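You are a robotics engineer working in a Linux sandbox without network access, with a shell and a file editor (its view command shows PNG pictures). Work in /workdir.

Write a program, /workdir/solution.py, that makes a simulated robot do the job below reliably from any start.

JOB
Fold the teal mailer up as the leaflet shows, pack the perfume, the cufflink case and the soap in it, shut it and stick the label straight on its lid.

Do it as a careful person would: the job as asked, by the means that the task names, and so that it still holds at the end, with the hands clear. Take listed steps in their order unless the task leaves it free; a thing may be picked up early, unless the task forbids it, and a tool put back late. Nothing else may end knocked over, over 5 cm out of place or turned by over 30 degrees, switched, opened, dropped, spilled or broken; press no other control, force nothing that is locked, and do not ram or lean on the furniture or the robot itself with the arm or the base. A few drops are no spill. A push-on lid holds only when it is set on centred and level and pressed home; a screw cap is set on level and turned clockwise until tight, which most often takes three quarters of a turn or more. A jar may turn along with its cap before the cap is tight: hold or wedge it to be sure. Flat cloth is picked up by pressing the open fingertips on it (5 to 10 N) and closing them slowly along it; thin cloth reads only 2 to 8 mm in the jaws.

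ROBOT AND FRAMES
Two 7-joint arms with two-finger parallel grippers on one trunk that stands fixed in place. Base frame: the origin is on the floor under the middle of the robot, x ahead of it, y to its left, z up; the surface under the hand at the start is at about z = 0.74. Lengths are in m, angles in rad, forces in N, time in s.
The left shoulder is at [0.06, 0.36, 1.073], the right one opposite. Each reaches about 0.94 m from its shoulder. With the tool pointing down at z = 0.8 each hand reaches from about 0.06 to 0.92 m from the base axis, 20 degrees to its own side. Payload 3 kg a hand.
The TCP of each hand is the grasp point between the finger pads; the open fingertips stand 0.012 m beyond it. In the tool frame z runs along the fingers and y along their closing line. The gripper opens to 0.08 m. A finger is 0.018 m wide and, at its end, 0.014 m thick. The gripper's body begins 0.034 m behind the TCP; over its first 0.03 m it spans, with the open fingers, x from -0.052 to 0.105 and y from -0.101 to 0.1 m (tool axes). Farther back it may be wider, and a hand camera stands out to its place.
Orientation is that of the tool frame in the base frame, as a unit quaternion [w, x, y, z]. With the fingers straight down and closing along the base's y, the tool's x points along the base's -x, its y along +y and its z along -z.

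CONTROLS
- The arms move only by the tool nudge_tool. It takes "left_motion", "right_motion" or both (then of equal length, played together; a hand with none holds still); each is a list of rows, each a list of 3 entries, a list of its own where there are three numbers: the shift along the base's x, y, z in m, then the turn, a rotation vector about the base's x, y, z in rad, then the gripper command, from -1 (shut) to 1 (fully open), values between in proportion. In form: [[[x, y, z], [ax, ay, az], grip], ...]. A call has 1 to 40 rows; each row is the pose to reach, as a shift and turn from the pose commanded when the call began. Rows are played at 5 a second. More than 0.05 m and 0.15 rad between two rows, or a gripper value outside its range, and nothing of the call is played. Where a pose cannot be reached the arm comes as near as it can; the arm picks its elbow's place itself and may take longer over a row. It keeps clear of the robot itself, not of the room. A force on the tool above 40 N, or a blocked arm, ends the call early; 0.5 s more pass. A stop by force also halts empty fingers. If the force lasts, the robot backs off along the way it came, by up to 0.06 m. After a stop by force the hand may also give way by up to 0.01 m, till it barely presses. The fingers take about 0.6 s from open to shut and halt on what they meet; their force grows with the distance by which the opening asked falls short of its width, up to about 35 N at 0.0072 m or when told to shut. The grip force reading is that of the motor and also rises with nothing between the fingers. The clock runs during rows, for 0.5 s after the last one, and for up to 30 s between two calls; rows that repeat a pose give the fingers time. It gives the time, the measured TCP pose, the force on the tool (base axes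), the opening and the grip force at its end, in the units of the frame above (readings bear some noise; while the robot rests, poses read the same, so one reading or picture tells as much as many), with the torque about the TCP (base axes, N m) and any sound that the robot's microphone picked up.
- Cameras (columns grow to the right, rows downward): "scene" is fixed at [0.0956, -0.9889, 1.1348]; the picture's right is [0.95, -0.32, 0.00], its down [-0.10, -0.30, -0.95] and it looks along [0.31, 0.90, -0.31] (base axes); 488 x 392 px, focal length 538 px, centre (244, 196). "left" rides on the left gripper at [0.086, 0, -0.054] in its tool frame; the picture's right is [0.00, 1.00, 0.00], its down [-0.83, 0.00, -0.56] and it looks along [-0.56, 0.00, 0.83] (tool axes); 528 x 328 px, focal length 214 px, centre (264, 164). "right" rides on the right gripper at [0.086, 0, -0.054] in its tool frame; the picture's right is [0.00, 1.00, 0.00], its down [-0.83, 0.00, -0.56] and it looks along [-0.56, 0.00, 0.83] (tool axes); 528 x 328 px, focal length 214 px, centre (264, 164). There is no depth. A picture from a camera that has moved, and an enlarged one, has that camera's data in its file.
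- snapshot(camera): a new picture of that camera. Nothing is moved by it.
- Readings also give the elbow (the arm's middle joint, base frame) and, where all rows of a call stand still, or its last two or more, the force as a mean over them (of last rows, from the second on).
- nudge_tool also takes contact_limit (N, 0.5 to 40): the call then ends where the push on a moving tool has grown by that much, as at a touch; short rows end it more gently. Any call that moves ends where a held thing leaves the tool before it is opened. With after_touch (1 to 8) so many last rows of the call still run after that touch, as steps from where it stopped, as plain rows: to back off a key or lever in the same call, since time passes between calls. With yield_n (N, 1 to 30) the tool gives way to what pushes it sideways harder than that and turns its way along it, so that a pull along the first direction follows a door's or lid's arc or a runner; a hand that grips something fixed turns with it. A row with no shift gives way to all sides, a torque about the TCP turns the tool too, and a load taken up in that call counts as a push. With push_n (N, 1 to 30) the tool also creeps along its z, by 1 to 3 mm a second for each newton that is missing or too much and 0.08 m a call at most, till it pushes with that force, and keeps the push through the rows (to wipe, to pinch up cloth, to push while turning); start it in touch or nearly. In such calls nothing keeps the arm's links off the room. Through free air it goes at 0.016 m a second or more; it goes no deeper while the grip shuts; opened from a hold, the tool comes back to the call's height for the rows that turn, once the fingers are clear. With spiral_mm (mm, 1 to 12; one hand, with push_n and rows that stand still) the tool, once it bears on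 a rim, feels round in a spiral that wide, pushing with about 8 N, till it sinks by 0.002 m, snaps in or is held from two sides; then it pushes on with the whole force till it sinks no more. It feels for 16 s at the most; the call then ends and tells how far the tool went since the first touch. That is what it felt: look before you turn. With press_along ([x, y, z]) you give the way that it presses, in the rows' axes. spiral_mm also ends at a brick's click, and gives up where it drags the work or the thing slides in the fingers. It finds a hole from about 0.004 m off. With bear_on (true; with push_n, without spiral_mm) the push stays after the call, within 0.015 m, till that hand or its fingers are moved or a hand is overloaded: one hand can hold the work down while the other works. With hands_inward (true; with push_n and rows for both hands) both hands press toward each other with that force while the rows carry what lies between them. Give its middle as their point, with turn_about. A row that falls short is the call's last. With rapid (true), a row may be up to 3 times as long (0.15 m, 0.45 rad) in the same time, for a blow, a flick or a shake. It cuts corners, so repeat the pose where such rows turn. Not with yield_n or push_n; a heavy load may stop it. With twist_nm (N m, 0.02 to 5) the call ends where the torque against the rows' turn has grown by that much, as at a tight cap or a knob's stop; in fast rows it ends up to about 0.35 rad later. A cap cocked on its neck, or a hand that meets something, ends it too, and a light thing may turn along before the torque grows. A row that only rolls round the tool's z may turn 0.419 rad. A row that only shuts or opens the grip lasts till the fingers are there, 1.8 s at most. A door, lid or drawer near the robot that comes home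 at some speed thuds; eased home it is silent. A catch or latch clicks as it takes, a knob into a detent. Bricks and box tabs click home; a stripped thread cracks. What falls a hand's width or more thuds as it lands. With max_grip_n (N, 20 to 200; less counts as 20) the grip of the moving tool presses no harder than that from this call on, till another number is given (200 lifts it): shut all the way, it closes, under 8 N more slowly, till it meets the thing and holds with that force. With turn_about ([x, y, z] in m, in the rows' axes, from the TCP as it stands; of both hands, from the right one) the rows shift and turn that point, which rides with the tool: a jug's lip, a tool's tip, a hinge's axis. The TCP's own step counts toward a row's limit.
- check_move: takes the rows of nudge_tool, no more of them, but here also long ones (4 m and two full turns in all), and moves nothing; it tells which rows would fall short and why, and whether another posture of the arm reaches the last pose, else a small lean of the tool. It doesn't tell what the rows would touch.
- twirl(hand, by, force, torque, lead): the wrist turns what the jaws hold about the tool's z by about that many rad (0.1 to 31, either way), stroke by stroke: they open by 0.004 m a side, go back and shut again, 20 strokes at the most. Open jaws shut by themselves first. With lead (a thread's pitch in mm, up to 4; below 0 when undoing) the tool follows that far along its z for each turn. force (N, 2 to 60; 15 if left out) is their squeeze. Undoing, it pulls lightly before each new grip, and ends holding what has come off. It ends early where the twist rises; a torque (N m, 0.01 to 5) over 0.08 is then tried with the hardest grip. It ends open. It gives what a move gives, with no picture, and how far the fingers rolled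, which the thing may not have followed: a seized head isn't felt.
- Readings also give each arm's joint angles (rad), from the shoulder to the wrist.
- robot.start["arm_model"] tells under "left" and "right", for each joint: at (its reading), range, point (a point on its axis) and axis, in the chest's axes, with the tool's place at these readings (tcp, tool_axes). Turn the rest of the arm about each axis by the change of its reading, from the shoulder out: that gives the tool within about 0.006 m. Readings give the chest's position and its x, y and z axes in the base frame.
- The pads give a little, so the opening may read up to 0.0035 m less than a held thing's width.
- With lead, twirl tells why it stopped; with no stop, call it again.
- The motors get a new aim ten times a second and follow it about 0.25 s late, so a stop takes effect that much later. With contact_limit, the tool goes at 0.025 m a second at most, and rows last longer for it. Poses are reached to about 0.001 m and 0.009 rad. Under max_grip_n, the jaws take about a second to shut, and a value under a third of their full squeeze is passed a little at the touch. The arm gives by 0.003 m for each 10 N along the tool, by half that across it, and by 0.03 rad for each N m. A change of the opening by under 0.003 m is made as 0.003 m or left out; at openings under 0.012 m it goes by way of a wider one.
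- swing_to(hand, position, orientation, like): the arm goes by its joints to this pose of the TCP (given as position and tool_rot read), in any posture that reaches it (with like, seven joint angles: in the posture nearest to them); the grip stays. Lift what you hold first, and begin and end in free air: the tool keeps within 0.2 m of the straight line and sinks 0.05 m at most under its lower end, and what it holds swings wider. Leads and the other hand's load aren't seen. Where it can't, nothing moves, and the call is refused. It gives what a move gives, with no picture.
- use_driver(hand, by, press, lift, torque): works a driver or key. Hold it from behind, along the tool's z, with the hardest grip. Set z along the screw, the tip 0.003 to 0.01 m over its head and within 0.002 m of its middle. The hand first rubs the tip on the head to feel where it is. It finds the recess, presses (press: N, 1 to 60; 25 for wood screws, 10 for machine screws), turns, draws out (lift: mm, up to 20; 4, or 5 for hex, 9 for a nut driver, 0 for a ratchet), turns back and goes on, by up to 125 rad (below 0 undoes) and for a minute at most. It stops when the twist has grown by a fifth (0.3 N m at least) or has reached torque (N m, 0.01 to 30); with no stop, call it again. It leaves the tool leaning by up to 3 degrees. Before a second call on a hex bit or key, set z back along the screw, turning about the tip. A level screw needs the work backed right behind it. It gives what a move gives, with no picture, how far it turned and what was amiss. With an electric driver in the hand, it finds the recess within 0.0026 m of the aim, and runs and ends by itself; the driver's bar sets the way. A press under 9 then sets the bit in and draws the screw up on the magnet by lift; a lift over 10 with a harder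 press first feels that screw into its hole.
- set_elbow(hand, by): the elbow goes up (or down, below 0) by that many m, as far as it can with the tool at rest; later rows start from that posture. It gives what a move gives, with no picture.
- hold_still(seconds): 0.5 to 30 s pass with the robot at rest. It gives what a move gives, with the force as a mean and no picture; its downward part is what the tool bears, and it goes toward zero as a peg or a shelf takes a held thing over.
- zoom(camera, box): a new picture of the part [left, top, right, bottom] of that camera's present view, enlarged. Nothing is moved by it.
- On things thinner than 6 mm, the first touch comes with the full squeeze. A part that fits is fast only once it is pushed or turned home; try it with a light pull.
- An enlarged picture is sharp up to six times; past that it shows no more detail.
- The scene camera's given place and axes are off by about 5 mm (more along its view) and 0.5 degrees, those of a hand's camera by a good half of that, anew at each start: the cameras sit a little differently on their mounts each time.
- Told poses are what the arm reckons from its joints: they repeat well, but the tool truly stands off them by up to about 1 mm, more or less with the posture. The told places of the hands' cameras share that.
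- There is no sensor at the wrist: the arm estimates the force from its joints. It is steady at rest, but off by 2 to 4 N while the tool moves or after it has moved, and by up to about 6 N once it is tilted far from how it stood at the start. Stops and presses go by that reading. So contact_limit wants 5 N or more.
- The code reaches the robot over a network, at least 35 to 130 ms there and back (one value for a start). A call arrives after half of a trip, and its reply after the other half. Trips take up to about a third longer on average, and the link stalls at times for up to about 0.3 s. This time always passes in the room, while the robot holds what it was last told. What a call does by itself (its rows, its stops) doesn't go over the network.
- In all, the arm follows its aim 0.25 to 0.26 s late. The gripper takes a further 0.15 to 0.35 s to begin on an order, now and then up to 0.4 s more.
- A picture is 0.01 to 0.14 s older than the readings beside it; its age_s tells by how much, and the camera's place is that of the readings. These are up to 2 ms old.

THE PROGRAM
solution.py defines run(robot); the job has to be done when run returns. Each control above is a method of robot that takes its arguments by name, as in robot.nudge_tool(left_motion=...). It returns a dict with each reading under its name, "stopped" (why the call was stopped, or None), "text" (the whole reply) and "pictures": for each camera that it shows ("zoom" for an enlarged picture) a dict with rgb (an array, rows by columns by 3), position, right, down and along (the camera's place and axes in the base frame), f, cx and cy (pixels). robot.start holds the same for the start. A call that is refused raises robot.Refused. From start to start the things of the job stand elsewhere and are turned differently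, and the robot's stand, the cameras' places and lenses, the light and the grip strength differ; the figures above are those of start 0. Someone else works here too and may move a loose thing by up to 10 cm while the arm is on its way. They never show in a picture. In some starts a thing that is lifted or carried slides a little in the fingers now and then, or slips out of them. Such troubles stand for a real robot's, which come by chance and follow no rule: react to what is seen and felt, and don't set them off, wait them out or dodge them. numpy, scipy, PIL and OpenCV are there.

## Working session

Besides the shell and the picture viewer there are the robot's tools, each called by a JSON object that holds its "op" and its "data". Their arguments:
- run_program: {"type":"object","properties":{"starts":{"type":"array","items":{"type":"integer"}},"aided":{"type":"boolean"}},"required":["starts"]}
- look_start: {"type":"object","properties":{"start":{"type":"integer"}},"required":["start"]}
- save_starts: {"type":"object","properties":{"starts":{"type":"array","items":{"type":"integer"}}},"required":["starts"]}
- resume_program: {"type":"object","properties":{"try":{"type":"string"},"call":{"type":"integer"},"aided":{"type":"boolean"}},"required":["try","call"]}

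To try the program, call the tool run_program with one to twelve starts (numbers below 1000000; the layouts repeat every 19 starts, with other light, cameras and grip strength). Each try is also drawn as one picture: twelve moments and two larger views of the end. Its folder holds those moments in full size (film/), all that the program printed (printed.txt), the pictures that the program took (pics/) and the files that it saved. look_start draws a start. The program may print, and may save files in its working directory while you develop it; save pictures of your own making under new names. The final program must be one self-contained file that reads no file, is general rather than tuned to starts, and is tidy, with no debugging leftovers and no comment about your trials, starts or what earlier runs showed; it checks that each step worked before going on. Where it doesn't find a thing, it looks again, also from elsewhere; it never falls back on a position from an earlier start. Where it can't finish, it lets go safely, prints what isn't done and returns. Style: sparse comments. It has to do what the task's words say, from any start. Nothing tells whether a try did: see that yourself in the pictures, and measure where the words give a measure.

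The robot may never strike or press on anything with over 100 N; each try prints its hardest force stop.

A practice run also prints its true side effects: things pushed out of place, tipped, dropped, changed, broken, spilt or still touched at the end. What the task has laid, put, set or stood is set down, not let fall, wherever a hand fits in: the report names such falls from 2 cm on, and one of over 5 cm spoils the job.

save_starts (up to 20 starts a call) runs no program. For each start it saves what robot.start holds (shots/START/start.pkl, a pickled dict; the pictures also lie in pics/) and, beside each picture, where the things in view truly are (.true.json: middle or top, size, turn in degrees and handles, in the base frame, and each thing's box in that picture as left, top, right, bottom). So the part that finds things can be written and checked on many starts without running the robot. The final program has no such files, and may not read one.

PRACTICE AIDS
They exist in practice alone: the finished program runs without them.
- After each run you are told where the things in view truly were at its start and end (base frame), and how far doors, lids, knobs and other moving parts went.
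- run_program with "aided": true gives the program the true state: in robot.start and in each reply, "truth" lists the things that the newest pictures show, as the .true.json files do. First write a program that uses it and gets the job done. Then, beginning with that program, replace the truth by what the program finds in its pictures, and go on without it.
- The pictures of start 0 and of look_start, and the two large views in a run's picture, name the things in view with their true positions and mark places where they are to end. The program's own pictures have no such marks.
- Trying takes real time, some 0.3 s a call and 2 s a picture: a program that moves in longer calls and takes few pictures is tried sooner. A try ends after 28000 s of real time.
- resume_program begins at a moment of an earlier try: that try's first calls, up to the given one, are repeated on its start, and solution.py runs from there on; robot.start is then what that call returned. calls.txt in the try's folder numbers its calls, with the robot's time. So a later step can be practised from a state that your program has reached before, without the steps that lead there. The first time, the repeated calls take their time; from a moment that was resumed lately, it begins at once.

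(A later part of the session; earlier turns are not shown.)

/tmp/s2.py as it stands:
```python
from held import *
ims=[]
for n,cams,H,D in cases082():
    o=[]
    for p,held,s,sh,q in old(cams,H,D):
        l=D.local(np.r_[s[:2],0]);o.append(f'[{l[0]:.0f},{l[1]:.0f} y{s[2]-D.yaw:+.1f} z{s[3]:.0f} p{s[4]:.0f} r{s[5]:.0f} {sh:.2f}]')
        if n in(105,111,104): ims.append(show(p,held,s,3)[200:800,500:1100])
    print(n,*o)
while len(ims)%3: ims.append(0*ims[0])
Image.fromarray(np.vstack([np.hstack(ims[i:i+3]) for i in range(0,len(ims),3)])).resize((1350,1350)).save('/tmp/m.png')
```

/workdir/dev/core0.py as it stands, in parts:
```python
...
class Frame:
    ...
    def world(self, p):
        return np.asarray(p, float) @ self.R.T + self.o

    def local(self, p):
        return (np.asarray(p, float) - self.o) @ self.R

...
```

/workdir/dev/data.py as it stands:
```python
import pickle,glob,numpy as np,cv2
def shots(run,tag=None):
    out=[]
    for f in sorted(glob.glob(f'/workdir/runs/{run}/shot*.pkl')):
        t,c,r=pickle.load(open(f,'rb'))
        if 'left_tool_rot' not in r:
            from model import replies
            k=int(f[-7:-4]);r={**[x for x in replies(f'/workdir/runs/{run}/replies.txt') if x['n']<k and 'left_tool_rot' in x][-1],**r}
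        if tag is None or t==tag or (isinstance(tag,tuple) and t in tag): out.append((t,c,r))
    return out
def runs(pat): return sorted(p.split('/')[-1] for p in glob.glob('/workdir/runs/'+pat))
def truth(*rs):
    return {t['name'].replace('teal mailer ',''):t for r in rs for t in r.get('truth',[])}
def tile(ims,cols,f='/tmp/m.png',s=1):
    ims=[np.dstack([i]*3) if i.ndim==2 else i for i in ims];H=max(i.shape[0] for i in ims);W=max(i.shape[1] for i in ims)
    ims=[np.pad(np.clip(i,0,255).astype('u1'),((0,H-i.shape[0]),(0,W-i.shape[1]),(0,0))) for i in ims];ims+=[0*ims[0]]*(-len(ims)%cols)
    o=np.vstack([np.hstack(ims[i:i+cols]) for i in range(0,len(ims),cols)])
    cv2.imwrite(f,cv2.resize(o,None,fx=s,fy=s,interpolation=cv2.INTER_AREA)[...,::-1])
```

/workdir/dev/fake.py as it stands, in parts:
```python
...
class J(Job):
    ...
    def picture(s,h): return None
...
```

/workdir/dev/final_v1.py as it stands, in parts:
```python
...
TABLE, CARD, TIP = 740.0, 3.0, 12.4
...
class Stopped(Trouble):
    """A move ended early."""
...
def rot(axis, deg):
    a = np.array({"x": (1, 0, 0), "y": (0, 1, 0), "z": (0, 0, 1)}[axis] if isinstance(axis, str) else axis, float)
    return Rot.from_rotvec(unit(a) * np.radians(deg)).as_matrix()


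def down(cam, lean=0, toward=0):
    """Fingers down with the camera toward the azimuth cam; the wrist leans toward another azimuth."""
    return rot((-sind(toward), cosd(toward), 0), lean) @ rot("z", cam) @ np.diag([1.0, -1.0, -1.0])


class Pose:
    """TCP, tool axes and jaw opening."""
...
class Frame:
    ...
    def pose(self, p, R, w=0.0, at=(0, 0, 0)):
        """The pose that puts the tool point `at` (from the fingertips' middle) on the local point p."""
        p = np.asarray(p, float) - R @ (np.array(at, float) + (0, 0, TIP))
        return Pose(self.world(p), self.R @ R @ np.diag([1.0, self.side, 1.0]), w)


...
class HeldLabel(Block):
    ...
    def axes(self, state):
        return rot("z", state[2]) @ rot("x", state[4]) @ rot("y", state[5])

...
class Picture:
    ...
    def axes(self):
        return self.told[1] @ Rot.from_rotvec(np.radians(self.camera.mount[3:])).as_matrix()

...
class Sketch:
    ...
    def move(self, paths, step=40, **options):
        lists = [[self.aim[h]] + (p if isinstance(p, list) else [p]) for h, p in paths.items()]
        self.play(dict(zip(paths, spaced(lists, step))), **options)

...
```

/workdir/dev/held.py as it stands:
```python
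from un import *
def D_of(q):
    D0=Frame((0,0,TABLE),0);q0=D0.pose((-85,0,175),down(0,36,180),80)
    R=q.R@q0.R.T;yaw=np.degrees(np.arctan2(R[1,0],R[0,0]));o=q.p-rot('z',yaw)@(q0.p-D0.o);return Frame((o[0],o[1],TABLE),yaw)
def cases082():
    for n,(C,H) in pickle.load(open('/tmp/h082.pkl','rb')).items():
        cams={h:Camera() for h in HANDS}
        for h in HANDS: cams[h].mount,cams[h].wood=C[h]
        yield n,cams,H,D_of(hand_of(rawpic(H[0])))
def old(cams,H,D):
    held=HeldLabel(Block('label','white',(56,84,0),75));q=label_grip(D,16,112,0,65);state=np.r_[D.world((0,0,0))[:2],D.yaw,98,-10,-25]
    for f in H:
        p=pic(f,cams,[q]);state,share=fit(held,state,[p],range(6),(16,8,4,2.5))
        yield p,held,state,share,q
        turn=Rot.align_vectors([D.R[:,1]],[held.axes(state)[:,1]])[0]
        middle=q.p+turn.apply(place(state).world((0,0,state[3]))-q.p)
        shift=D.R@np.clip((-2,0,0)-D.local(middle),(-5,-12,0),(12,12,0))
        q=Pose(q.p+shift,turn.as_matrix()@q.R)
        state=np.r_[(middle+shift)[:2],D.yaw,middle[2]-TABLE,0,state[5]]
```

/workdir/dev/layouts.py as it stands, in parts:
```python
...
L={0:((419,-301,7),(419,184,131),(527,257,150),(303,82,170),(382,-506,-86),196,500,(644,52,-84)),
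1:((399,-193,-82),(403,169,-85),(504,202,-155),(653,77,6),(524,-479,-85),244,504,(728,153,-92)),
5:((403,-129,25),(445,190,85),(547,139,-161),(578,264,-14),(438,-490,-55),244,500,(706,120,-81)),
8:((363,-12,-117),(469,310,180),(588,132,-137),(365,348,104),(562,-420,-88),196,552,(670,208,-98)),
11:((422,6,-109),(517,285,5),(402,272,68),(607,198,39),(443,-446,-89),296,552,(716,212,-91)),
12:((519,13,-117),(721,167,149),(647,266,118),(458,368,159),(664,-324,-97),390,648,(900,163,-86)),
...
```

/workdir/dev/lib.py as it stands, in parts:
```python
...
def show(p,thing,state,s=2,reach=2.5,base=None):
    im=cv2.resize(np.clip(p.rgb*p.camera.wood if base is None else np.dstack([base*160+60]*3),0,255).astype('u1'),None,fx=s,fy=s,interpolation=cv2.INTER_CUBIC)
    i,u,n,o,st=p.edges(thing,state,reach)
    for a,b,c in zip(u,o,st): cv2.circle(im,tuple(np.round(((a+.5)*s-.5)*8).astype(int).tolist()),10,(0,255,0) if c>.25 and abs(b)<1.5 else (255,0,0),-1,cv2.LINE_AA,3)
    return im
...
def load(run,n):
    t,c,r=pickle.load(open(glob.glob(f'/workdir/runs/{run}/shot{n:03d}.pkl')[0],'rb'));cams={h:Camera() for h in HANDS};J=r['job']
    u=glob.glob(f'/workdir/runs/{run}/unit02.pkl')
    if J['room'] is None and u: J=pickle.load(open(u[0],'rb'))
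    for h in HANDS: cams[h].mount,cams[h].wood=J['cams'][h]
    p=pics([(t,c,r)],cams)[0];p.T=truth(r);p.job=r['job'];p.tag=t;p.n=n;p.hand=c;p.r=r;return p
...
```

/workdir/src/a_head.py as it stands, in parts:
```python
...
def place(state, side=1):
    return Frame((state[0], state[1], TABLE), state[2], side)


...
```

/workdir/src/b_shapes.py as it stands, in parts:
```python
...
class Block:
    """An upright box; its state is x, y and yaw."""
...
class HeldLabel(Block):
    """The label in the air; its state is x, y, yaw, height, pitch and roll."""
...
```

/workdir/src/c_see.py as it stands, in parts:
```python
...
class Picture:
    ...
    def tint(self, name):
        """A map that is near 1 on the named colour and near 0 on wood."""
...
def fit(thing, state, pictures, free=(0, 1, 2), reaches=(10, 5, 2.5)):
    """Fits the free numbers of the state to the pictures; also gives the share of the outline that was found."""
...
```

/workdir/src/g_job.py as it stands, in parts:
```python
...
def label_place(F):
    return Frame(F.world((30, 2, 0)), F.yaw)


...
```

View /tmp/m.png

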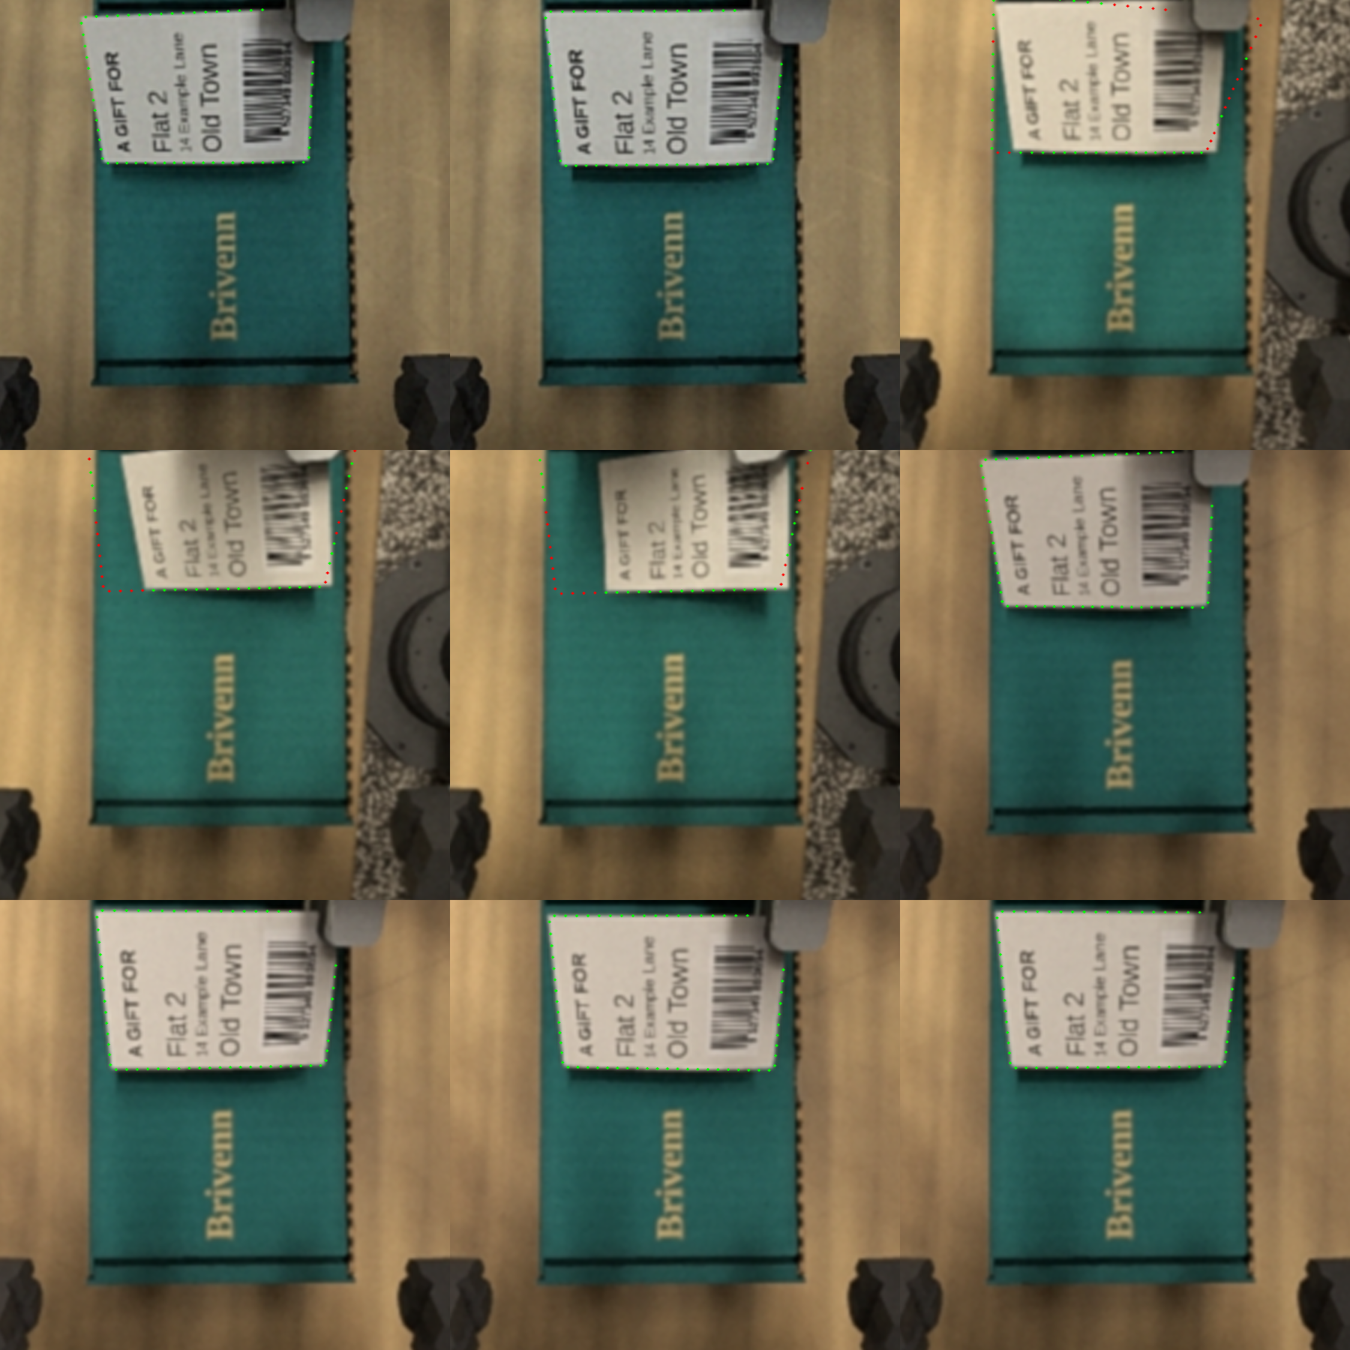

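```bash
cd /workdir && cat > /tmp/s3.py <<'E'
from held import *
ims=[]
for n,cams,H,D in cases082():
    p,held,s,sh,q=next(old(cams,H,D))
    s0=np.r_[D.world((0,0,0))[:2],D.yaw,98,-10,-25]
    ims.append(show(p,held,s0,2,base=p.tint('white'))[80:400,330:730])
Image.fromarray(np.vstack([np.hstack(ims[i:i+4]) for i in range(0,len(ims),4)])).save('/tmp/m.png')
E
./py /tmp/s3.py
```

```text
(no output)
```

View /tmp/m.png

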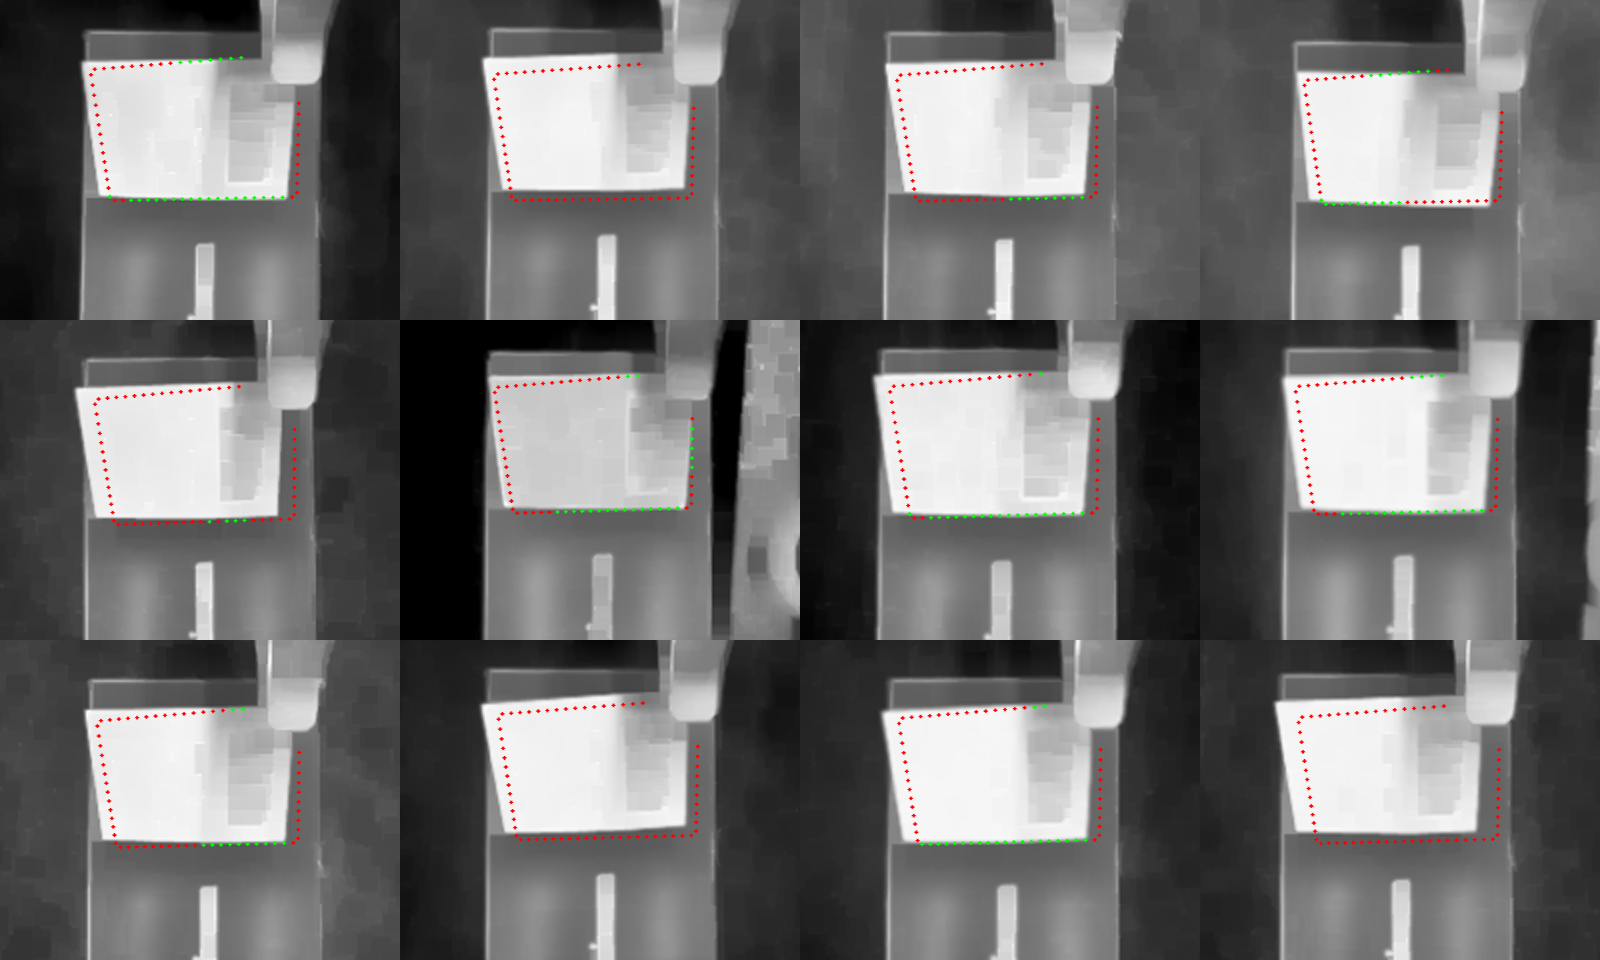

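```bash
cd /workdir && ./ed <<'E'
@@ c_see
                value /= cv2.GaussianBlur(cv2.dilate(np.maximum(0.85 * value, 0.7 * R), np.ones((41, 41), np.uint8)), (0, 0), 8)
=>
                value /= cv2.GaussianBlur(cv2.dilate(np.maximum(0.85 * value, 0.7 * R), np.ones((41, 41), np.uint8)), (0, 0), 8)
                value = np.maximum(value, 0.2)
E
./py /tmp/s2.py; awk 'length>140{print FILENAME": "FNR}' src/*.py
cat > /tmp/s4.py <<'E'
from lib import *
import glob
for d in sorted(glob.glob('/workdir/runs/08[01]*')):
    run=d.split('/')[-1];o=[]
    for f in sorted(glob.glob(d+'/shot*.pkl'))[-16:]:
        t=pickle.load(open(f,'rb'))[0]
        if t.startswith('straighten'):
            p=load(run,int(f[-7:-4]));m=p.job['mailer'];D=label_place(place(m));held=HeldLabel(Block('label','white',(56,84,0),75))
            s,sh=fit(held,np.r_[D.world((0,0,0))[:2],D.yaw,104,-3,-27],[p],range(6),(16,8,4,2.5));l=D.local(np.r_[s[:2],0])
            o.append(f'[{l[0]:.0f},{l[1]:.0f} y{s[2]-D.yaw:+.1f} z{s[3]:.0f} p{s[4]:.0f} r{s[5]:.0f} {sh:.2f}]')
    print(run,*o)
E
./py /tmp/s4.py
```

```text
100 [-0,3 y-1.7 z100 p-6 r-27 1.00] [-1,1 y+0.5 z105 p2 r-26 0.98]
101 [3,3 y-0.3 z102 p-6 r-28 1.00] [-1,-1 y+0.6 z107 p2 r-27 1.00]
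102 [1,4 y-2.3 z101 p-8 r-29 1.00] [-2,-2 y+1.3 z107 p5 r-27 1.00] [-0,1 y-1.0 z103 p-2 r-27 1.00] [-1,-0 y+0.6 z105 p2 r-26 1.00]
103 [-2,3 y-2.8 z102 p-5 r-27 1.00] [-2,-0 y+0.2 z105 p2 r-25 1.00]
104 [1,6 y-1.0 z102 p-6 r-28 1.00] [-0,-1 y+0.2 z105 p1 r-27 1.00]
105 [-0,1 y-1.3 z103 p-5 r-27 0.98] [7,-4 y-3.2 z95 p-20 r-28 0.85] [-10,-4 y+4.9 z132 p18 r-60 0.59]
106 [-1,5 y-1.7 z103 p-6 r-26 1.00] [-2,1 y+0.2 z107 p2 r-25 1.00]
107 [-1,4 y-2.4 z103 p-8 r-28 1.00] [-2,-0 y+1.9 z109 p4 r-26 1.00] [-1,-1 y-1.2 z105 p-2 r-25 1.00]
108 [1,4 y-1.7 z100 p-6 r-28 1.00] [-1,-1 y+1.0 z106 p3 r-27 1.00] [-1,-1 y-0.7 z102 p-1 r-27 1.00]
109 [2,5 y+0.8 z102 p-8 r-27 0.98] [-1,0 y+0.9 z107 p2 r-26 1.00]
110 [-1,5 y-0.4 z102 p-6 r-26 1.00] [-2,-1 y+0.3 z107 p1 r-26 1.00]
111 [3,9 y-1.6 z101 p-8 r-28 1.00] [-2,0 y+1.7 z108 p4 r-26 1.00] [-2,1 y-1.2 z104 p-3 r-26 1.00] [-2,1 y+0.6 z106 p2 r-26 1.00]
src/b_shapes.py: 26
080_start21 [-1,5 y-1.6 z103 p-4 r-26 0.92] [-2,1 y+0.2 z107 p0 r-26 0.97] [1,2 y-1.1 z105 p-3 r-27 0.92]
080_start23 [3,5 y-1.6 z102 p-8 r-29 1.00] [-1,-0 y+1.1 z106 p3 r-27 1.00] [-3,-0 y-0.2 z105 p-2 r-28 0.89]
080_start24 [-1,6 y-0.2 z101 p-6 r-26 1.00] [-2,-0 y+0.3 z106 p0 r-27 1.00]
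080_start25 [-1,2 y-0.5 z102 p-6 r-26 1.00] [-2,-0 y+1.1 z108 p3 r-25 1.00] [-2,0 y-0.5 z106 p-1 r-27 0.98]
080_start26
080_start28 [0,6 y-1.1 z102 p-6 r-27 0.98] [-2,0 y+0.7 z107 p2 r-26 1.00]
080_start31
080_start37 [1,7 y-1.7 z101 p-6 r-26 0.97] [-2,-0 y+0.9 z106 p2 r-27 1.00]
081_start19 [1,5 y-1.5 z103 p-7 r-29 1.00] [-1,1 y+1.0 z108 p3 r-27 1.00] [-2,0 y-0.5 z105 p-2 r-26 1.00]
081_start20 [-1,2 y-2.2 z101 p-6 r-28 1.00] [-1,0 y+0.3 z105 p2 r-27 1.00]
081_start22 [2,4 y-1.1 z104 p-4 r-25 0.98] [-1,0 y-0.4 z108 p0 r-24 1.00]
081_start27 [0,4 y+0.3 z102 p-5 r-25 0.95] [-3,0 y+0.6 z107 p1 r-26 1.00]
081_start29 [-4,1 y-1.4 z101 p-8 r-27 1.00] [-2,-1 y+1.8 z107 p4 r-26 1.00] [-2,1 y-1.3 z103 p-2 r-27 1.00] [-2,-0 y+1.0 z106 p2 r-26 1.00]
081_start32 [1,6 y+1.0 z101 p-7 r-28 1.00] [-2,-0 y+0.6 z106 p1 r-27 1.00]
081_start33 [3,4 y-1.6 z102 p-8 r-28 1.00] [-2,0 y+1.6 z108 p4 r-26 1.00] [-2,0 y-0.2 z106 p-1 r-26 1.00]
081_start34 [1,5 y-0.5 z100 p-8 r-28 1.00] [-2,0 y+1.2 z107 p4 r-26 1.00] [-2,0 y-0.3 z103 p-1 r-26 1.00]
081_start35 [3,5 y-2.0 z102 p-7 r-27 1.00] [-2,-1 y+1.6 z108 p3 r-25 1.00] [-1,0 y-1.0 z105 p-1 r-27 1.00]
081_start36 [1,5 y-0.7 z101 p-7 r-28 0.95] [-2,-0 y+0.6 z105 p3 r-26 1.00] [-2,0 y-0.3 z103 p-1 r-26 1.00]
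081_start49 [0,4 y-2.3 z104 p-6 r-28 1.00] [-1,-0 y+0.5 z107 p2 r-26 1.00]
081_start50
```

```bash
cd /workdir && ./ed <<'E'
@@ g_job
        state = np.r_[D.world((0, 0, 0))[:2], D.yaw, 98, -10, -25]
        for _ in range(4):
            state, share = fit(held, state, [self.picture("left")], range(6), (16, 8, 4, 2.5))
            if share < 0.6:
                raise Stopped("the label is not between the fingers")
            turn = Rot.align_vectors([D.R[:, 1]], [held.axes(state)[:, 1]])[0]
            middle = q.p + turn.apply(place(state).world((0, 0, state[3])) - q.p)
            shift = D.R @ np.clip((-2, 0, 0) - D.local(middle), (-5, -12, 0), (12, 12, 0))
            q = Pose(q.p + shift, turn.as_matrix() @ q.R)
            self.arms.move({"right": q}, 6)
            if np.degrees(turn.magnitude()) < 2.5:
                return
            state = np.r_[(middle + shift)[:2], D.yaw, middle[2] - TABLE, 0, state[5]]
=>
        guesses = [np.r_[D.world((0, y, 0))[:2], D.yaw + yaw, 105, 0, -26] for y in (0, 8) for yaw in (0, -10, 10)]
        for _ in range(4):
            pictures = [self.picture("left")]
            state, share = max((fit(held, s, pictures, range(6), (12, 6, 4, 2.5)) for s in guesses), key=lambda f: f[1])
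            if share < 0.5:
                raise Stopped("the label is not between the fingers")
            if share < 0.8:
                continue
            turn = Rot.from_rotvec(0.72 * Rot.align_vectors([D.R[:, 1]], [held.axes(state)[:, 1]])[0].as_rotvec())
            middle = q.p + turn.apply(place(state).world((0, 0, state[3])) - q.p)
            shift = D.R @ np.clip((-2, 0, 0) - D.local(middle), (-5, -12, 0), (12, 12, 0))
            q = Pose(q.p + shift, turn.as_matrix() @ q.R)
            self.arms.move({"right": q}, 6)
            if np.degrees(turn.magnitude()) < 1.5:
                return
@@ e_steps
def label_grip(L, x, z, w=0, lean=73):
    """The label's free end between the fingers, which come from its right."""
    return L.pose((x, -35, z), down(-90, lean), w)
=>
def label_grip(L, x, z, w=0, lean=73, pitch=0):
    """The label's free end between the fingers, which come from its right."""
    return L.pose((x, -35, z), rot("x", pitch) @ down(-90, lean), w)
@@ e_steps
    arms.move({"right": label_grip(D, 16, 112, 0, 65)}, 15)
=>
    arms.move({"right": label_grip(D, 16, 112, 0, 65, 5)}, 15)
@@ e_steps
    """The right hand sets the label's long edge on the lid and lets go once the left one pins it."""
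    pin = lambda x, z, lean=26: D.pose((x, 22, 64 + z), down(180, lean, 180), 0, (8, 0, 0))
=>
    """The right hand sets the label's long edge on the lid and lets go once the left one pins it at two points."""
    pin = lambda x, z, lean=26: D.pose((x, 12, 64 + z), down(180, lean, 180), 28, (8, 0, 0))
@@ b_shapes
                ("wing", "lid", 79.5, [(79.5, 121.5), (98.5, 129), (108.5, 137.5), (122, 155), (131.3, 171), (131.3, 209.5), (79.5, 227.5)])):
=>
                ("wing", "lid", 79.5, wing)):
@@ b_shapes
    ear = [(87.5, 62), (142, 62), (142, 102), (117, 115.7), (87.5, 117.7)]
=>
    ear = [(87.5, 62), (142, 62), (142, 102), (117, 115.7), (87.5, 117.7)]
    wing = [(79.5, 121.5), (98.5, 129), (108.5, 137.5), (122, 155), (131.3, 171), (131.3, 209.5), (79.5, 227.5)]
E
cat fkq; cat dev/fake.py | head -80
```

```text
#!/bin/bash
/workdir/fk "$@" | sed 's/set_down+[23] l right [a-z]* -0;\?//g;s/pinch_wall+3 l left wing -1;//;s/visit+4 l left wing 6;//;s/curl_sider knob.lobe 2[0-9];//;s/shove+1[01] . [a-z ]*\(ear\|wing\|lid\) -\?[0-9];//g' | tr -s ' ' | cut -c1-400
"""kinematic stand-in: joint limits, clearances, durations"""
from lib import *
import sys,model,collections
from layouts import L
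class Fake:
    class Refused(Exception): pass
    def __init__(s):
        s.start=pickle.load(open('/workdir/shots/12/start.pkl','rb'));s.ch={h:Chain(s.start,h) for h in HANDS};s.q={h:s.ch[h].at for h in HANDS}
        s.p={h:s.ch[h].forward(s.q[h])[0].jaws(80) for h in HANDS};s.t=0;s.n=0;s.bad=collections.OrderedDict();s.start={**s.start,**s.reply()};s.held=0
        import core0;s.old={h:core0.Chain(s.start,h) for h in HANDS}
    def reply(s):
        r={'text':'heard: click','stopped':None}
        for h in HANDS:
            x,y,z,w=Rot.from_matrix(s.p[h].R).as_quat();r|={h+'_position':s.p[h].p/1000,h+'_tool_rot':[w,x,y,z],h+'_width':s.p[h].w/1000,h+'_wrist_force':[0,0,0],h+'_joint angles':s.q[h]}
        return r
    def flag(s,where,what,v,lim):
        if v<lim: s.bad[where,what]=min(v,s.bad.get((where,what),1e9))
    def nudge_tool(s,**kw):
        fr=sys._getframe(1)
        while fr.f_code.co_name in('play','move','go','views','<listcomp>'): fr=fr.f_back
        where=f'{fr.f_code.co_name}+{fr.f_lineno-fr.f_code.co_firstlineno}'
        if where.startswith('look'): where='look@'+s.lastw
        else: s.lastw=where
        p0=dict(s.p);rows={h:kw[h+'_motion'] for h in HANDS if h+'_motion' in kw};s.n+=1;s.t+=.65;j=s.job
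        for i in range(len(next(iter(rows.values())))):
            s.t+=.2
            for h,r in rows.items():
                q=Pose(p0[h].p+np.array(r[i][0])*1000,Rot.from_rotvec(r[i][1]).as_matrix()@p0[h].R,(r[i][2]+1)*40);assert (q.gap(s.p[h])<(50,.15)).all(),where
                s.p[h]=q;s.q[h]=s.ch[h].follow(s.q[h],q,3);m=s.ch[h].margin(s.q[h]);m[3]+=.1;s.flag(where,f'{h[0]} j{m.argmin()+1}',m.min()*100,8)
                s.flag(where,f'{h[0]} stretch',s.q[h][3]*100,65);s.flag(where,f'{h[0]} own',(lambda a,b:np.linalg.norm(a[:,None]-b,axis=-1).min()-110)(*s.ch[h].balls(s.q[h])),22)
                if j.room:
                    P=filled(hand_hulls(q));s.flag(where,h[0]+' room',j.room.gap(P,[g for g in j.goods if not g.foot and g is not getattr(j,'cur',0)]).min(),10 if 'take_label' not in where else -12)
                    s.flag(where,h[0]+' table',np.vstack(hand_hulls(q)[:4])[:,2].min()-740,3)
                    if 'go' in(sys._getframe(3).f_code.co_name,) or where.startswith(('stow','pick','set_down','shove+')):
                        m=j.mailer;T=m.placements(j.true);P=P[P[:,2]>752]
                        for (n,pn),(R,t) in zip(m.panels.items(),T):
                            o=np.array(pn[3]);s.flag(where,h[0]+' '+n,box_gap((P-t)@R,(*(o.max(0)+o.min(0))/2,1.5),(*(o.max(0)-o.min(0))/2,1.5)).min(),.5 if 'set_down' in where or 'stow' in where else 7)
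            if i%3==0:
                d=model.near(*[model.arm_world(s.old[h],s.q[h],s.p[h].w,Pose) for h in HANDS],45)
                if d: s.flag((where+f':{i}' if len(sys.argv)>2 else where.split('+')[0])+(j.pinching or ' ')[0],d[0][1]+'/'+d[0][2],d[0][0],27)
        return s.reply()
    def swing_to(s,hand,like,**kw): s.q[hand]=np.array(like);s.t+=4;s.swings+=1;return s.reply()
    swings=0
import lib;lib.fit=lambda m,s,*a:(s,1)
class J(Job):
    def survey(s):
        l=s.l;s.mailer.state[:3]=l[0];s.true=s.mailer.state.copy()
        for b,v in zip(s.goods+[s.label],l[1:5]): b.state=np.array(v,float)
        s.arms.go({h:s.lookout(h) for h in HANDS});s.arms.go({h:s.lookout(h,480,240,0,0) for h in HANDS});s.room=Room(*l[5:],s.label);s.look();s.trail=[]
    def picture(s,h): return None
    def look(s,**e):
        for n,a in e.items(): s.mailer[n]=a
        if np.abs(s.true-s.mailer.state)[:3].max()>1: s.trail.append(','.join(f'{v:.0f}' for v in s.mailer.state[:3]))
        s.true=s.mailer.state.copy();s.views({h:ready(s.stand(),h) for h in HANDS if h!=s.pinching})
        for h in HANDS:
            if h!=s.pinching and s.mailer['front']>20: s.views({h:peek(s.stand(),h,s.mailer['lid']>60)});s.arms.visit({h:ready(s.stand(),h)})
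    def find(s,b,*a): s.cur=b;return True
    def check_grip(s,*a): pass
    def stow(s,g): super().stow(g);g.done=1
    def packed(s,g): return hasattr(g,'done')
    def straighten(s,D): s.on=Block('','',(9,9,0));s.on.state=s.mailer.state
    def stuck(s): return getattr(s,'on',None)
    def park(s,g): r=super().park(g);st=g.state;s.trail.append(f'{g.name[:4]}>{st[0]:.0f},{st[1]:.0f}');s.cur=0;return r
if __name__=='__main__':
  for k in map(int,sys.argv[1:2]):
    R=Fake();j=J(R);R.job=j;j.l=L[k];R.lastw=''
    try:
        for f in(j.fold_up,j.pack,j.shut,j.stick): f()
    except Trouble as e: print('TROUBLE',e)
    print(f'== {k} t={R.t:.0f} calls={R.n} swings={R.swings}',*[f'{n}:{s.spot[0]:.0f},{s.spot[1]:.0f}({s.cost(s.spot[None,:2])[0]:.0f})' for n,s in j.stages.items()]);print('  ',*j.trail)
    print('  ','; '.join(f'{w} {a} {v:.0f}' for (w,a),v in R.bad.items()),flush=True)
```

```bash
cd /workdir && ./fkq 0 10 2>&1 | cut -c1-420; ./build
```

```text
== 0 t=908 calls=326 swings=18 lift:330,-30(44) front:460,-5(1) back:375,-35(50) left:435,-25(39) right:485,-10(9) finish:445,-10(16) aside:495,-110(1)
 cuff>541,318 perf>421,338 soap>421,438 391,-169,-30 334,-85,-68 330,-30,-90 460,-5,-90 375,-35,-90 435,-25,-90 485,-10,-90 445,-10,-90
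 skirt+7 l own 20; fold_front l6/lobe 19; pinch_wall+3 l left wing 5; set_down+4 l right top -0; set_down+4 l right inner -0; lay_label tip-/tip+ 27; lay_label fin-/tip+ 27
Traceback (most recent call last):
 File "/workdir/dev/fake.py", line 66, in <module>
 R=Fake();j=J(R);R.job=j;j.l=L[k];R.lastw=''
 ~^^^
KeyError: 10
```

{"op": "run_program", "data": {"starts": [112,113,114,115,116,117,118,119,120,121,122,123], "aided": true}}

```text
start 112: the program ran to its end; ended at 901 s after 445 calls; force stops 0; side effects: none; picture: runs/083_start112/film.png
truly, at the start (base frame, m): teal mailer middle [0.374, -0.132, 0.741], turned -91.0 degrees; perfume middle [0.437, 0.256, 0.751], turned -125.0 degrees; teal mailer inside top [0.378, -0.132, 0.743], turned -91.0 degrees; cufflink case middle [0.491, 0.057, 0.75], turned -160.0 degrees; soap middle [0.342, 0.14, 0.749], turned 169.0 degrees; label middle [0.558, -0.414, 0.815], turned -62.0 degrees; teal mailer right back ear middle [0.46, -0.247, 0.741], turned to 0.0 degrees (shut 90.0, open 0.0); teal mailer right lid wing middle [0.551, -0.237, 0.741], turned to 0.0 degrees (shut 90.0, open 0.0); teal mailer back wall middle [0.464, -0.134, 0.741], turned to -0.0 degrees (shut 90.0, open 0.0); teal mailer lid middle [0.551, -0.135, 0.741], turned to -0.0 degrees (shut 90.0, open 0.0); label feeder middle [0.595, -0.394, 0.777], turned -62.0 degrees; teal mailer right outer wall middle [0.372, -0.254, 0.741], turned to -0.0 degrees (shut 90.0, open 0.0); teal mailer right wall top middle [0.372, -0.288, 0.741], turned to 0.0 degrees (shut 90.0, open 0.0); teal mailer right inner wall middle [0.371, -0.321, 0.741], turned to 0.0 degrees (shut 90.0, open 0.0); teal mailer tuck flap middle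 [0.635, -0.136, 0.741], turned to -0.0 degrees (shut 90.0, open 0.0); leaflet middle [0.759, 0.108, 0.873], turned -82.0 degrees
truly, at the end (base frame, m): label middle [0.465, 0.09, 0.802], turned -86.0 degrees; teal mailer right wall top middle [0.463, 0.033, 0.803], turned to 79.3 degrees (shut 90.0, open 0.0); teal mailer left wall top middle [0.45, 0.208, 0.803], turned to 77.8 degrees (shut 90.0, open 0.0); teal mailer right outer wall middle [0.463, 0.03, 0.772], turned to 89.6 degrees (shut 90.0, open 0.0); teal mailer right lid wing middle [0.463, 0.042, 0.778], turned to 91.9 degrees (shut 90.0, open 0.0); teal mailer left outer wall middle [0.45, 0.211, 0.772], turned to 89.7 degrees (shut 90.0, open 0.0); teal mailer right inner wall middle [0.463, 0.037, 0.774], turned to 99.9 degrees (shut 90.0, open 0.0); teal mailer left inner wall middle [0.45, 0.204, 0.774], turned to 101.4 degrees (shut 90.0, open 0.0); teal mailer lid middle [0.457, 0.121, 0.8], turned to 91.5 degrees (shut 90.0, open 0.0); teal mailer front wall middle [0.398, 0.116, 0.772], turned to 89.5 degrees (shut 90.0, open 0.0); teal mailer back wall middle [0.515, 0.125, 0.772], turned to 90.8 degrees (shut 90.0, open 0.0); leaflet middle [0.759, 0.108, 0.873], turned -82.0 degrees; label feeder middle [0.594, -0.393, 0.777], turned -63.0 degrees
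truly, parts that move: teal mailer right back ear turns from 90 (shut) to 0 (open) degrees: 0 at the start, -16.3 to 90.9 on the way, 89.5 at the end; teal mailer right lid wing turns from 90 (shut) to 0 (open) degrees: 0 at the start, -0.6 to 161.5 on the way, 91.9 at the end; teal mailer back wall turns from 90 (shut) to 0 (open) degrees: -0 at the start, -0 to 143.6 on the way, 90.8 at the end; teal mailer lid turns from 90 (shut) to 0 (open) degrees: -0 at the start, -2 to 91.5 on the way, 91.5 at the end; teal mailer right outer wall turns from 90 (shut) to 0 (open) degrees: -0 at the start, -0 to 90.5 on the way, 89.6 at the end; teal mailer right wall top turns from 90 (shut) to 0 (open) degrees: 0 at the start, -0.1 to 80.7 on the way, 79.3 at the end; teal mailer right inner wall turns from 90 (shut) to 0 (open) degrees: 0 at the start, 0 to 129.2 on the way, 99.9 at the end; teal mailer tuck flap turns from 90 (shut) to 0 (open) degrees: -0 at the start, -0 to 103.8 on the way, 88.1 at the end
20:stick t=901

start 113: the program ran to its end; ended at 959 s after 482 calls; force stops 0; side effects: none; picture: runs/083_start113/film.png
truly, at the start (base frame, m): teal mailer middle [0.349, -0.145, 0.741], turned -73.0 degrees; perfume middle [0.404, 0.208, 0.751], turned -17.0 degrees; teal mailer inside top [0.353, -0.144, 0.743], turned -73.0 degrees; cufflink case middle [0.525, 0.199, 0.75], turned -146.0 degrees; soap middle [0.571, 0.321, 0.749], turned 76.0 degrees; label middle [0.323, -0.536, 0.815], turned -86.0 degrees; teal mailer right back ear middle [0.466, -0.228, 0.741], turned to 0.0 degrees (shut 90.0, open 0.0); teal mailer right lid wing middle [0.549, -0.19, 0.741], turned to 0.0 degrees (shut 90.0, open 0.0); teal mailer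 left lid wing middle [0.49, 0.005, 0.741], turned to 0.0 degrees (shut 90.0, open 0.0); teal mailer right outer wall middle [0.384, -0.261, 0.741], turned to -0.0 degrees (shut 90.0, open 0.0); teal mailer right wall top middle [0.394, -0.293, 0.741], turned to 0.0 degrees (shut 90.0, open 0.0); teal mailer right inner wall middle [0.404, -0.325, 0.741], turned to 0.0 degrees (shut 90.0, open 0.0); teal mailer back wall middle [0.435, -0.119, 0.741], turned to -0.0 degrees (shut 90.0, open 0.0); teal mailer lid middle [0.519, -0.093, 0.741], turned to -0.0 degrees (shut 90.0, open 0.0); teal mailer left back ear middle [0.4, -0.01, 0.741], turned to 0.0 degrees (shut 90.0, open 0.0); leaflet middle [0.77, 0.012, 0.873], turned -82.0 degrees
truly, at the end (base frame, m): label middle [0.463, -0.012, 0.802], turned -87.0 degrees; teal mailer right wall top middle [0.462, -0.068, 0.803], turned to 79.6 degrees (shut 90.0, open 0.0); teal mailer left wall top middle [0.455, 0.107, 0.803], turned to 78.2 degrees (shut 90.0, open 0.0); teal mailer right outer wall middle [0.462, -0.072, 0.772], turned to 89.6 degrees (shut 90.0, open 0.0); teal mailer right lid wing middle [0.462, -0.06, 0.778], turned to 90.7 degrees (shut 90.0, open 0.0); teal mailer left outer wall middle [0.455, 0.11, 0.772], turned to 89.7 degrees (shut 90.0, open 0.0); teal mailer right inner wall middle [0.462, -0.065, 0.774], turned to 99.6 degrees (shut 90.0, open 0.0); teal mailer left inner wall middle [0.455, 0.103, 0.774], turned to 101.0 degrees (shut 90.0, open 0.0); teal mailer lid middle [0.459, 0.019, 0.8], turned to 91.5 degrees (shut 90.0, open 0.0); teal mailer front wall middle [0.399, 0.017, 0.772], turned to 89.6 degrees (shut 90.0, open 0.0); teal mailer tuck flap middle [0.402,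 0.017, 0.771], turned to 88.0 degrees (shut 90.0, open 0.0); teal mailer back wall middle [0.517, 0.021, 0.772], turned to 90.8 degrees (shut 90.0, open 0.0); leaflet middle [0.77, 0.012, 0.873], turned -82.0 degrees; label feeder middle [0.364, -0.533, 0.777], turned -86.0 degrees
truly, parts that move: teal mailer right back ear turns from 90 (shut) to 0 (open) degrees: 0 at the start, -19.7 to 90.1 on the way, 89.5 at the end; teal mailer right lid wing turns from 90 (shut) to 0 (open) degrees: 0 at the start, 0 to 160 on the way, 90.7 at the end; teal mailer left lid wing turns from 90 (shut) to 0 (open) degrees: 0 at the start, -14.3 to 160.7 on the way, 91.2 at the end; teal mailer right outer wall turns from 90 (shut) to 0 (open) degrees: -0 at the start, -0 to 90.5 on the way, 89.6 at the end; teal mailer right wall top turns from 90 (shut) to 0 (open) degrees: 0 at the start, -0.1 to 81.1 on the way, 79.6 at the end; teal mailer right inner wall turns from 90 (shut) to 0 (open) degrees: 0 at the start, 0 to 126.2 on the way, 99.6 at the end; teal mailer back wall turns from 90 (shut) to 0 (open) degrees: -0 at the start, -0 to 144.9 on the way, 90.8 at the end; teal mailer lid turns from 90 (shut) to 0 (open) degrees: -0 at the start, -1.9 to 91.5 on the way, 91.5 at the end
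20:stick t=959

start 114: the program ran to its end; ended at 947 s after 477 calls; force stops 0; side effects: none; picture: runs/083_start114/film.png
truly, at the start (base frame, m): teal mailer middle [0.419, -0.301, 0.741], turned 7.0 degrees; perfume middle [0.419, 0.184, 0.751], turned 131.0 degrees; teal mailer inside top [0.419, -0.297, 0.743], turned 7.0 degrees; cufflink case middle [0.527, 0.257, 0.75], turned 150.0 degrees; soap middle [0.303, 0.082, 0.749], turned 170.0 degrees; label middle [0.382, -0.506, 0.815], turned -86.0 degrees; leaflet middle [0.734, 0.062, 0.873], turned -84.0 degrees; teal mailer front wall middle [0.43, -0.39, 0.741], turned to 0.0 degrees (shut 90.0, open 0.0); label feeder middle [0.422, -0.503, 0.777], turned -86.0 degrees; teal mailer left front ear middle [0.317, -0.402, 0.741], turned to -0.0 degrees (shut 90.0, open 0.0); teal mailer right front ear middle [0.542, -0.376, 0.741], turned to -0.0 degrees (shut 90.0, open 0.0); teal mailer left outer wall middle [0.298, -0.316, 0.741], turned to -0.0 degrees (shut 90.0, open 0.0); teal mailer right outer wall middle [0.54, -0.287, 0.741], turned to -0.0 degrees (shut 90.0, open 0.0); teal mailer back wall middle [0.408, -0.212, 0.741], turned to -0.0 degrees (shut 90.0, open 0.0); teal mailer left wall top middle [0.265, -0.32, 0.741], turned to 0.0 degrees (shut 90.0, open 0.0); teal mailer right wall top middle [0.573, -0.283, 0.741], turned to 0.0 degrees (shut 90.0, open 0.0)
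truly, at the end (base frame, m): label middle [0.435, -0.036, 0.802], turned -87.0 degrees; teal mailer right wall top middle [0.435, -0.09, 0.803], turned to 78.2 degrees (shut 90.0, open 0.0); teal mailer left wall top middle [0.425, 0.085, 0.803], turned to 77.8 degrees (shut 90.0, open 0.0); teal mailer right outer wall middle [0.435, -0.093, 0.772], turned to 89.7 degrees (shut 90.0, open 0.0); teal mailer right lid wing middle [0.435, -0.082, 0.778], turned to 90.5 degrees (shut 90.0, open 0.0); teal mailer right inner wall middle [0.434, -0.086, 0.774], turned to 101.0 degrees (shut 90.0, open 0.0); teal mailer left outer wall middle [0.424, 0.088, 0.772], turned to 89.7 degrees (shut 90.0, open 0.0); teal mailer left inner wall middle [0.425, 0.081, 0.774], turned to 101.4 degrees (shut 90.0, open 0.0); teal mailer lid middle [0.43, -0.002, 0.8], turned to 91.5 degrees (shut 90.0, open 0.0); teal mailer front wall middle [0.37, -0.006, 0.772], turned to 89.5 degrees (shut 90.0, open 0.0); label feeder middle [0.423, -0.503, 0.777], turned -86.0 degrees; leaflet middle [0.734, 0.062, 0.873], turned -84.0 degrees
truly, parts that move: teal mailer front wall turns from 90 (shut) to 0 (open) degrees: 0 at the start, 0 to 143.5 on the way, 89.5 at the end; teal mailer left front ear turns from 90 (shut) to 0 (open) degrees: -0 at the start, -19.7 to 91.1 on the way, 89.5 at the end; teal mailer right front ear turns from 90 (shut) to 0 (open) degrees: -0 at the start, -19.7 to 91.1 on the way, 89.5 at the end; teal mailer left outer wall turns from 90 (shut) to 0 (open) degrees: -0 at the start, -0 to 90.4 on the way, 89.7 at the end; teal mailer right outer wall turns from 90 (shut) to 0 (open) degrees: -0 at the start, -0 to 90.5 on the way, 89.7 at the end; teal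 mailer back wall turns from 90 (shut) to 0 (open) degrees: -0 at the start, -0 to 145.3 on the way, 90.8 at the end; teal mailer left wall top turns from 90 (shut) to 0 (open) degrees: 0 at the start, 0 to 80.1 on the way, 77.8 at the end; teal mailer right wall top turns from 90 (shut) to 0 (open) degrees: 0 at the start, -0.2 to 79.7 on the way, 78.2 at the end
20:stick t=947

start 115: the program ran to its end; ended at 922 s after 456 calls; force stops 2, the hardest at 40 N; side effects: none; picture: runs/083_start115/film.png
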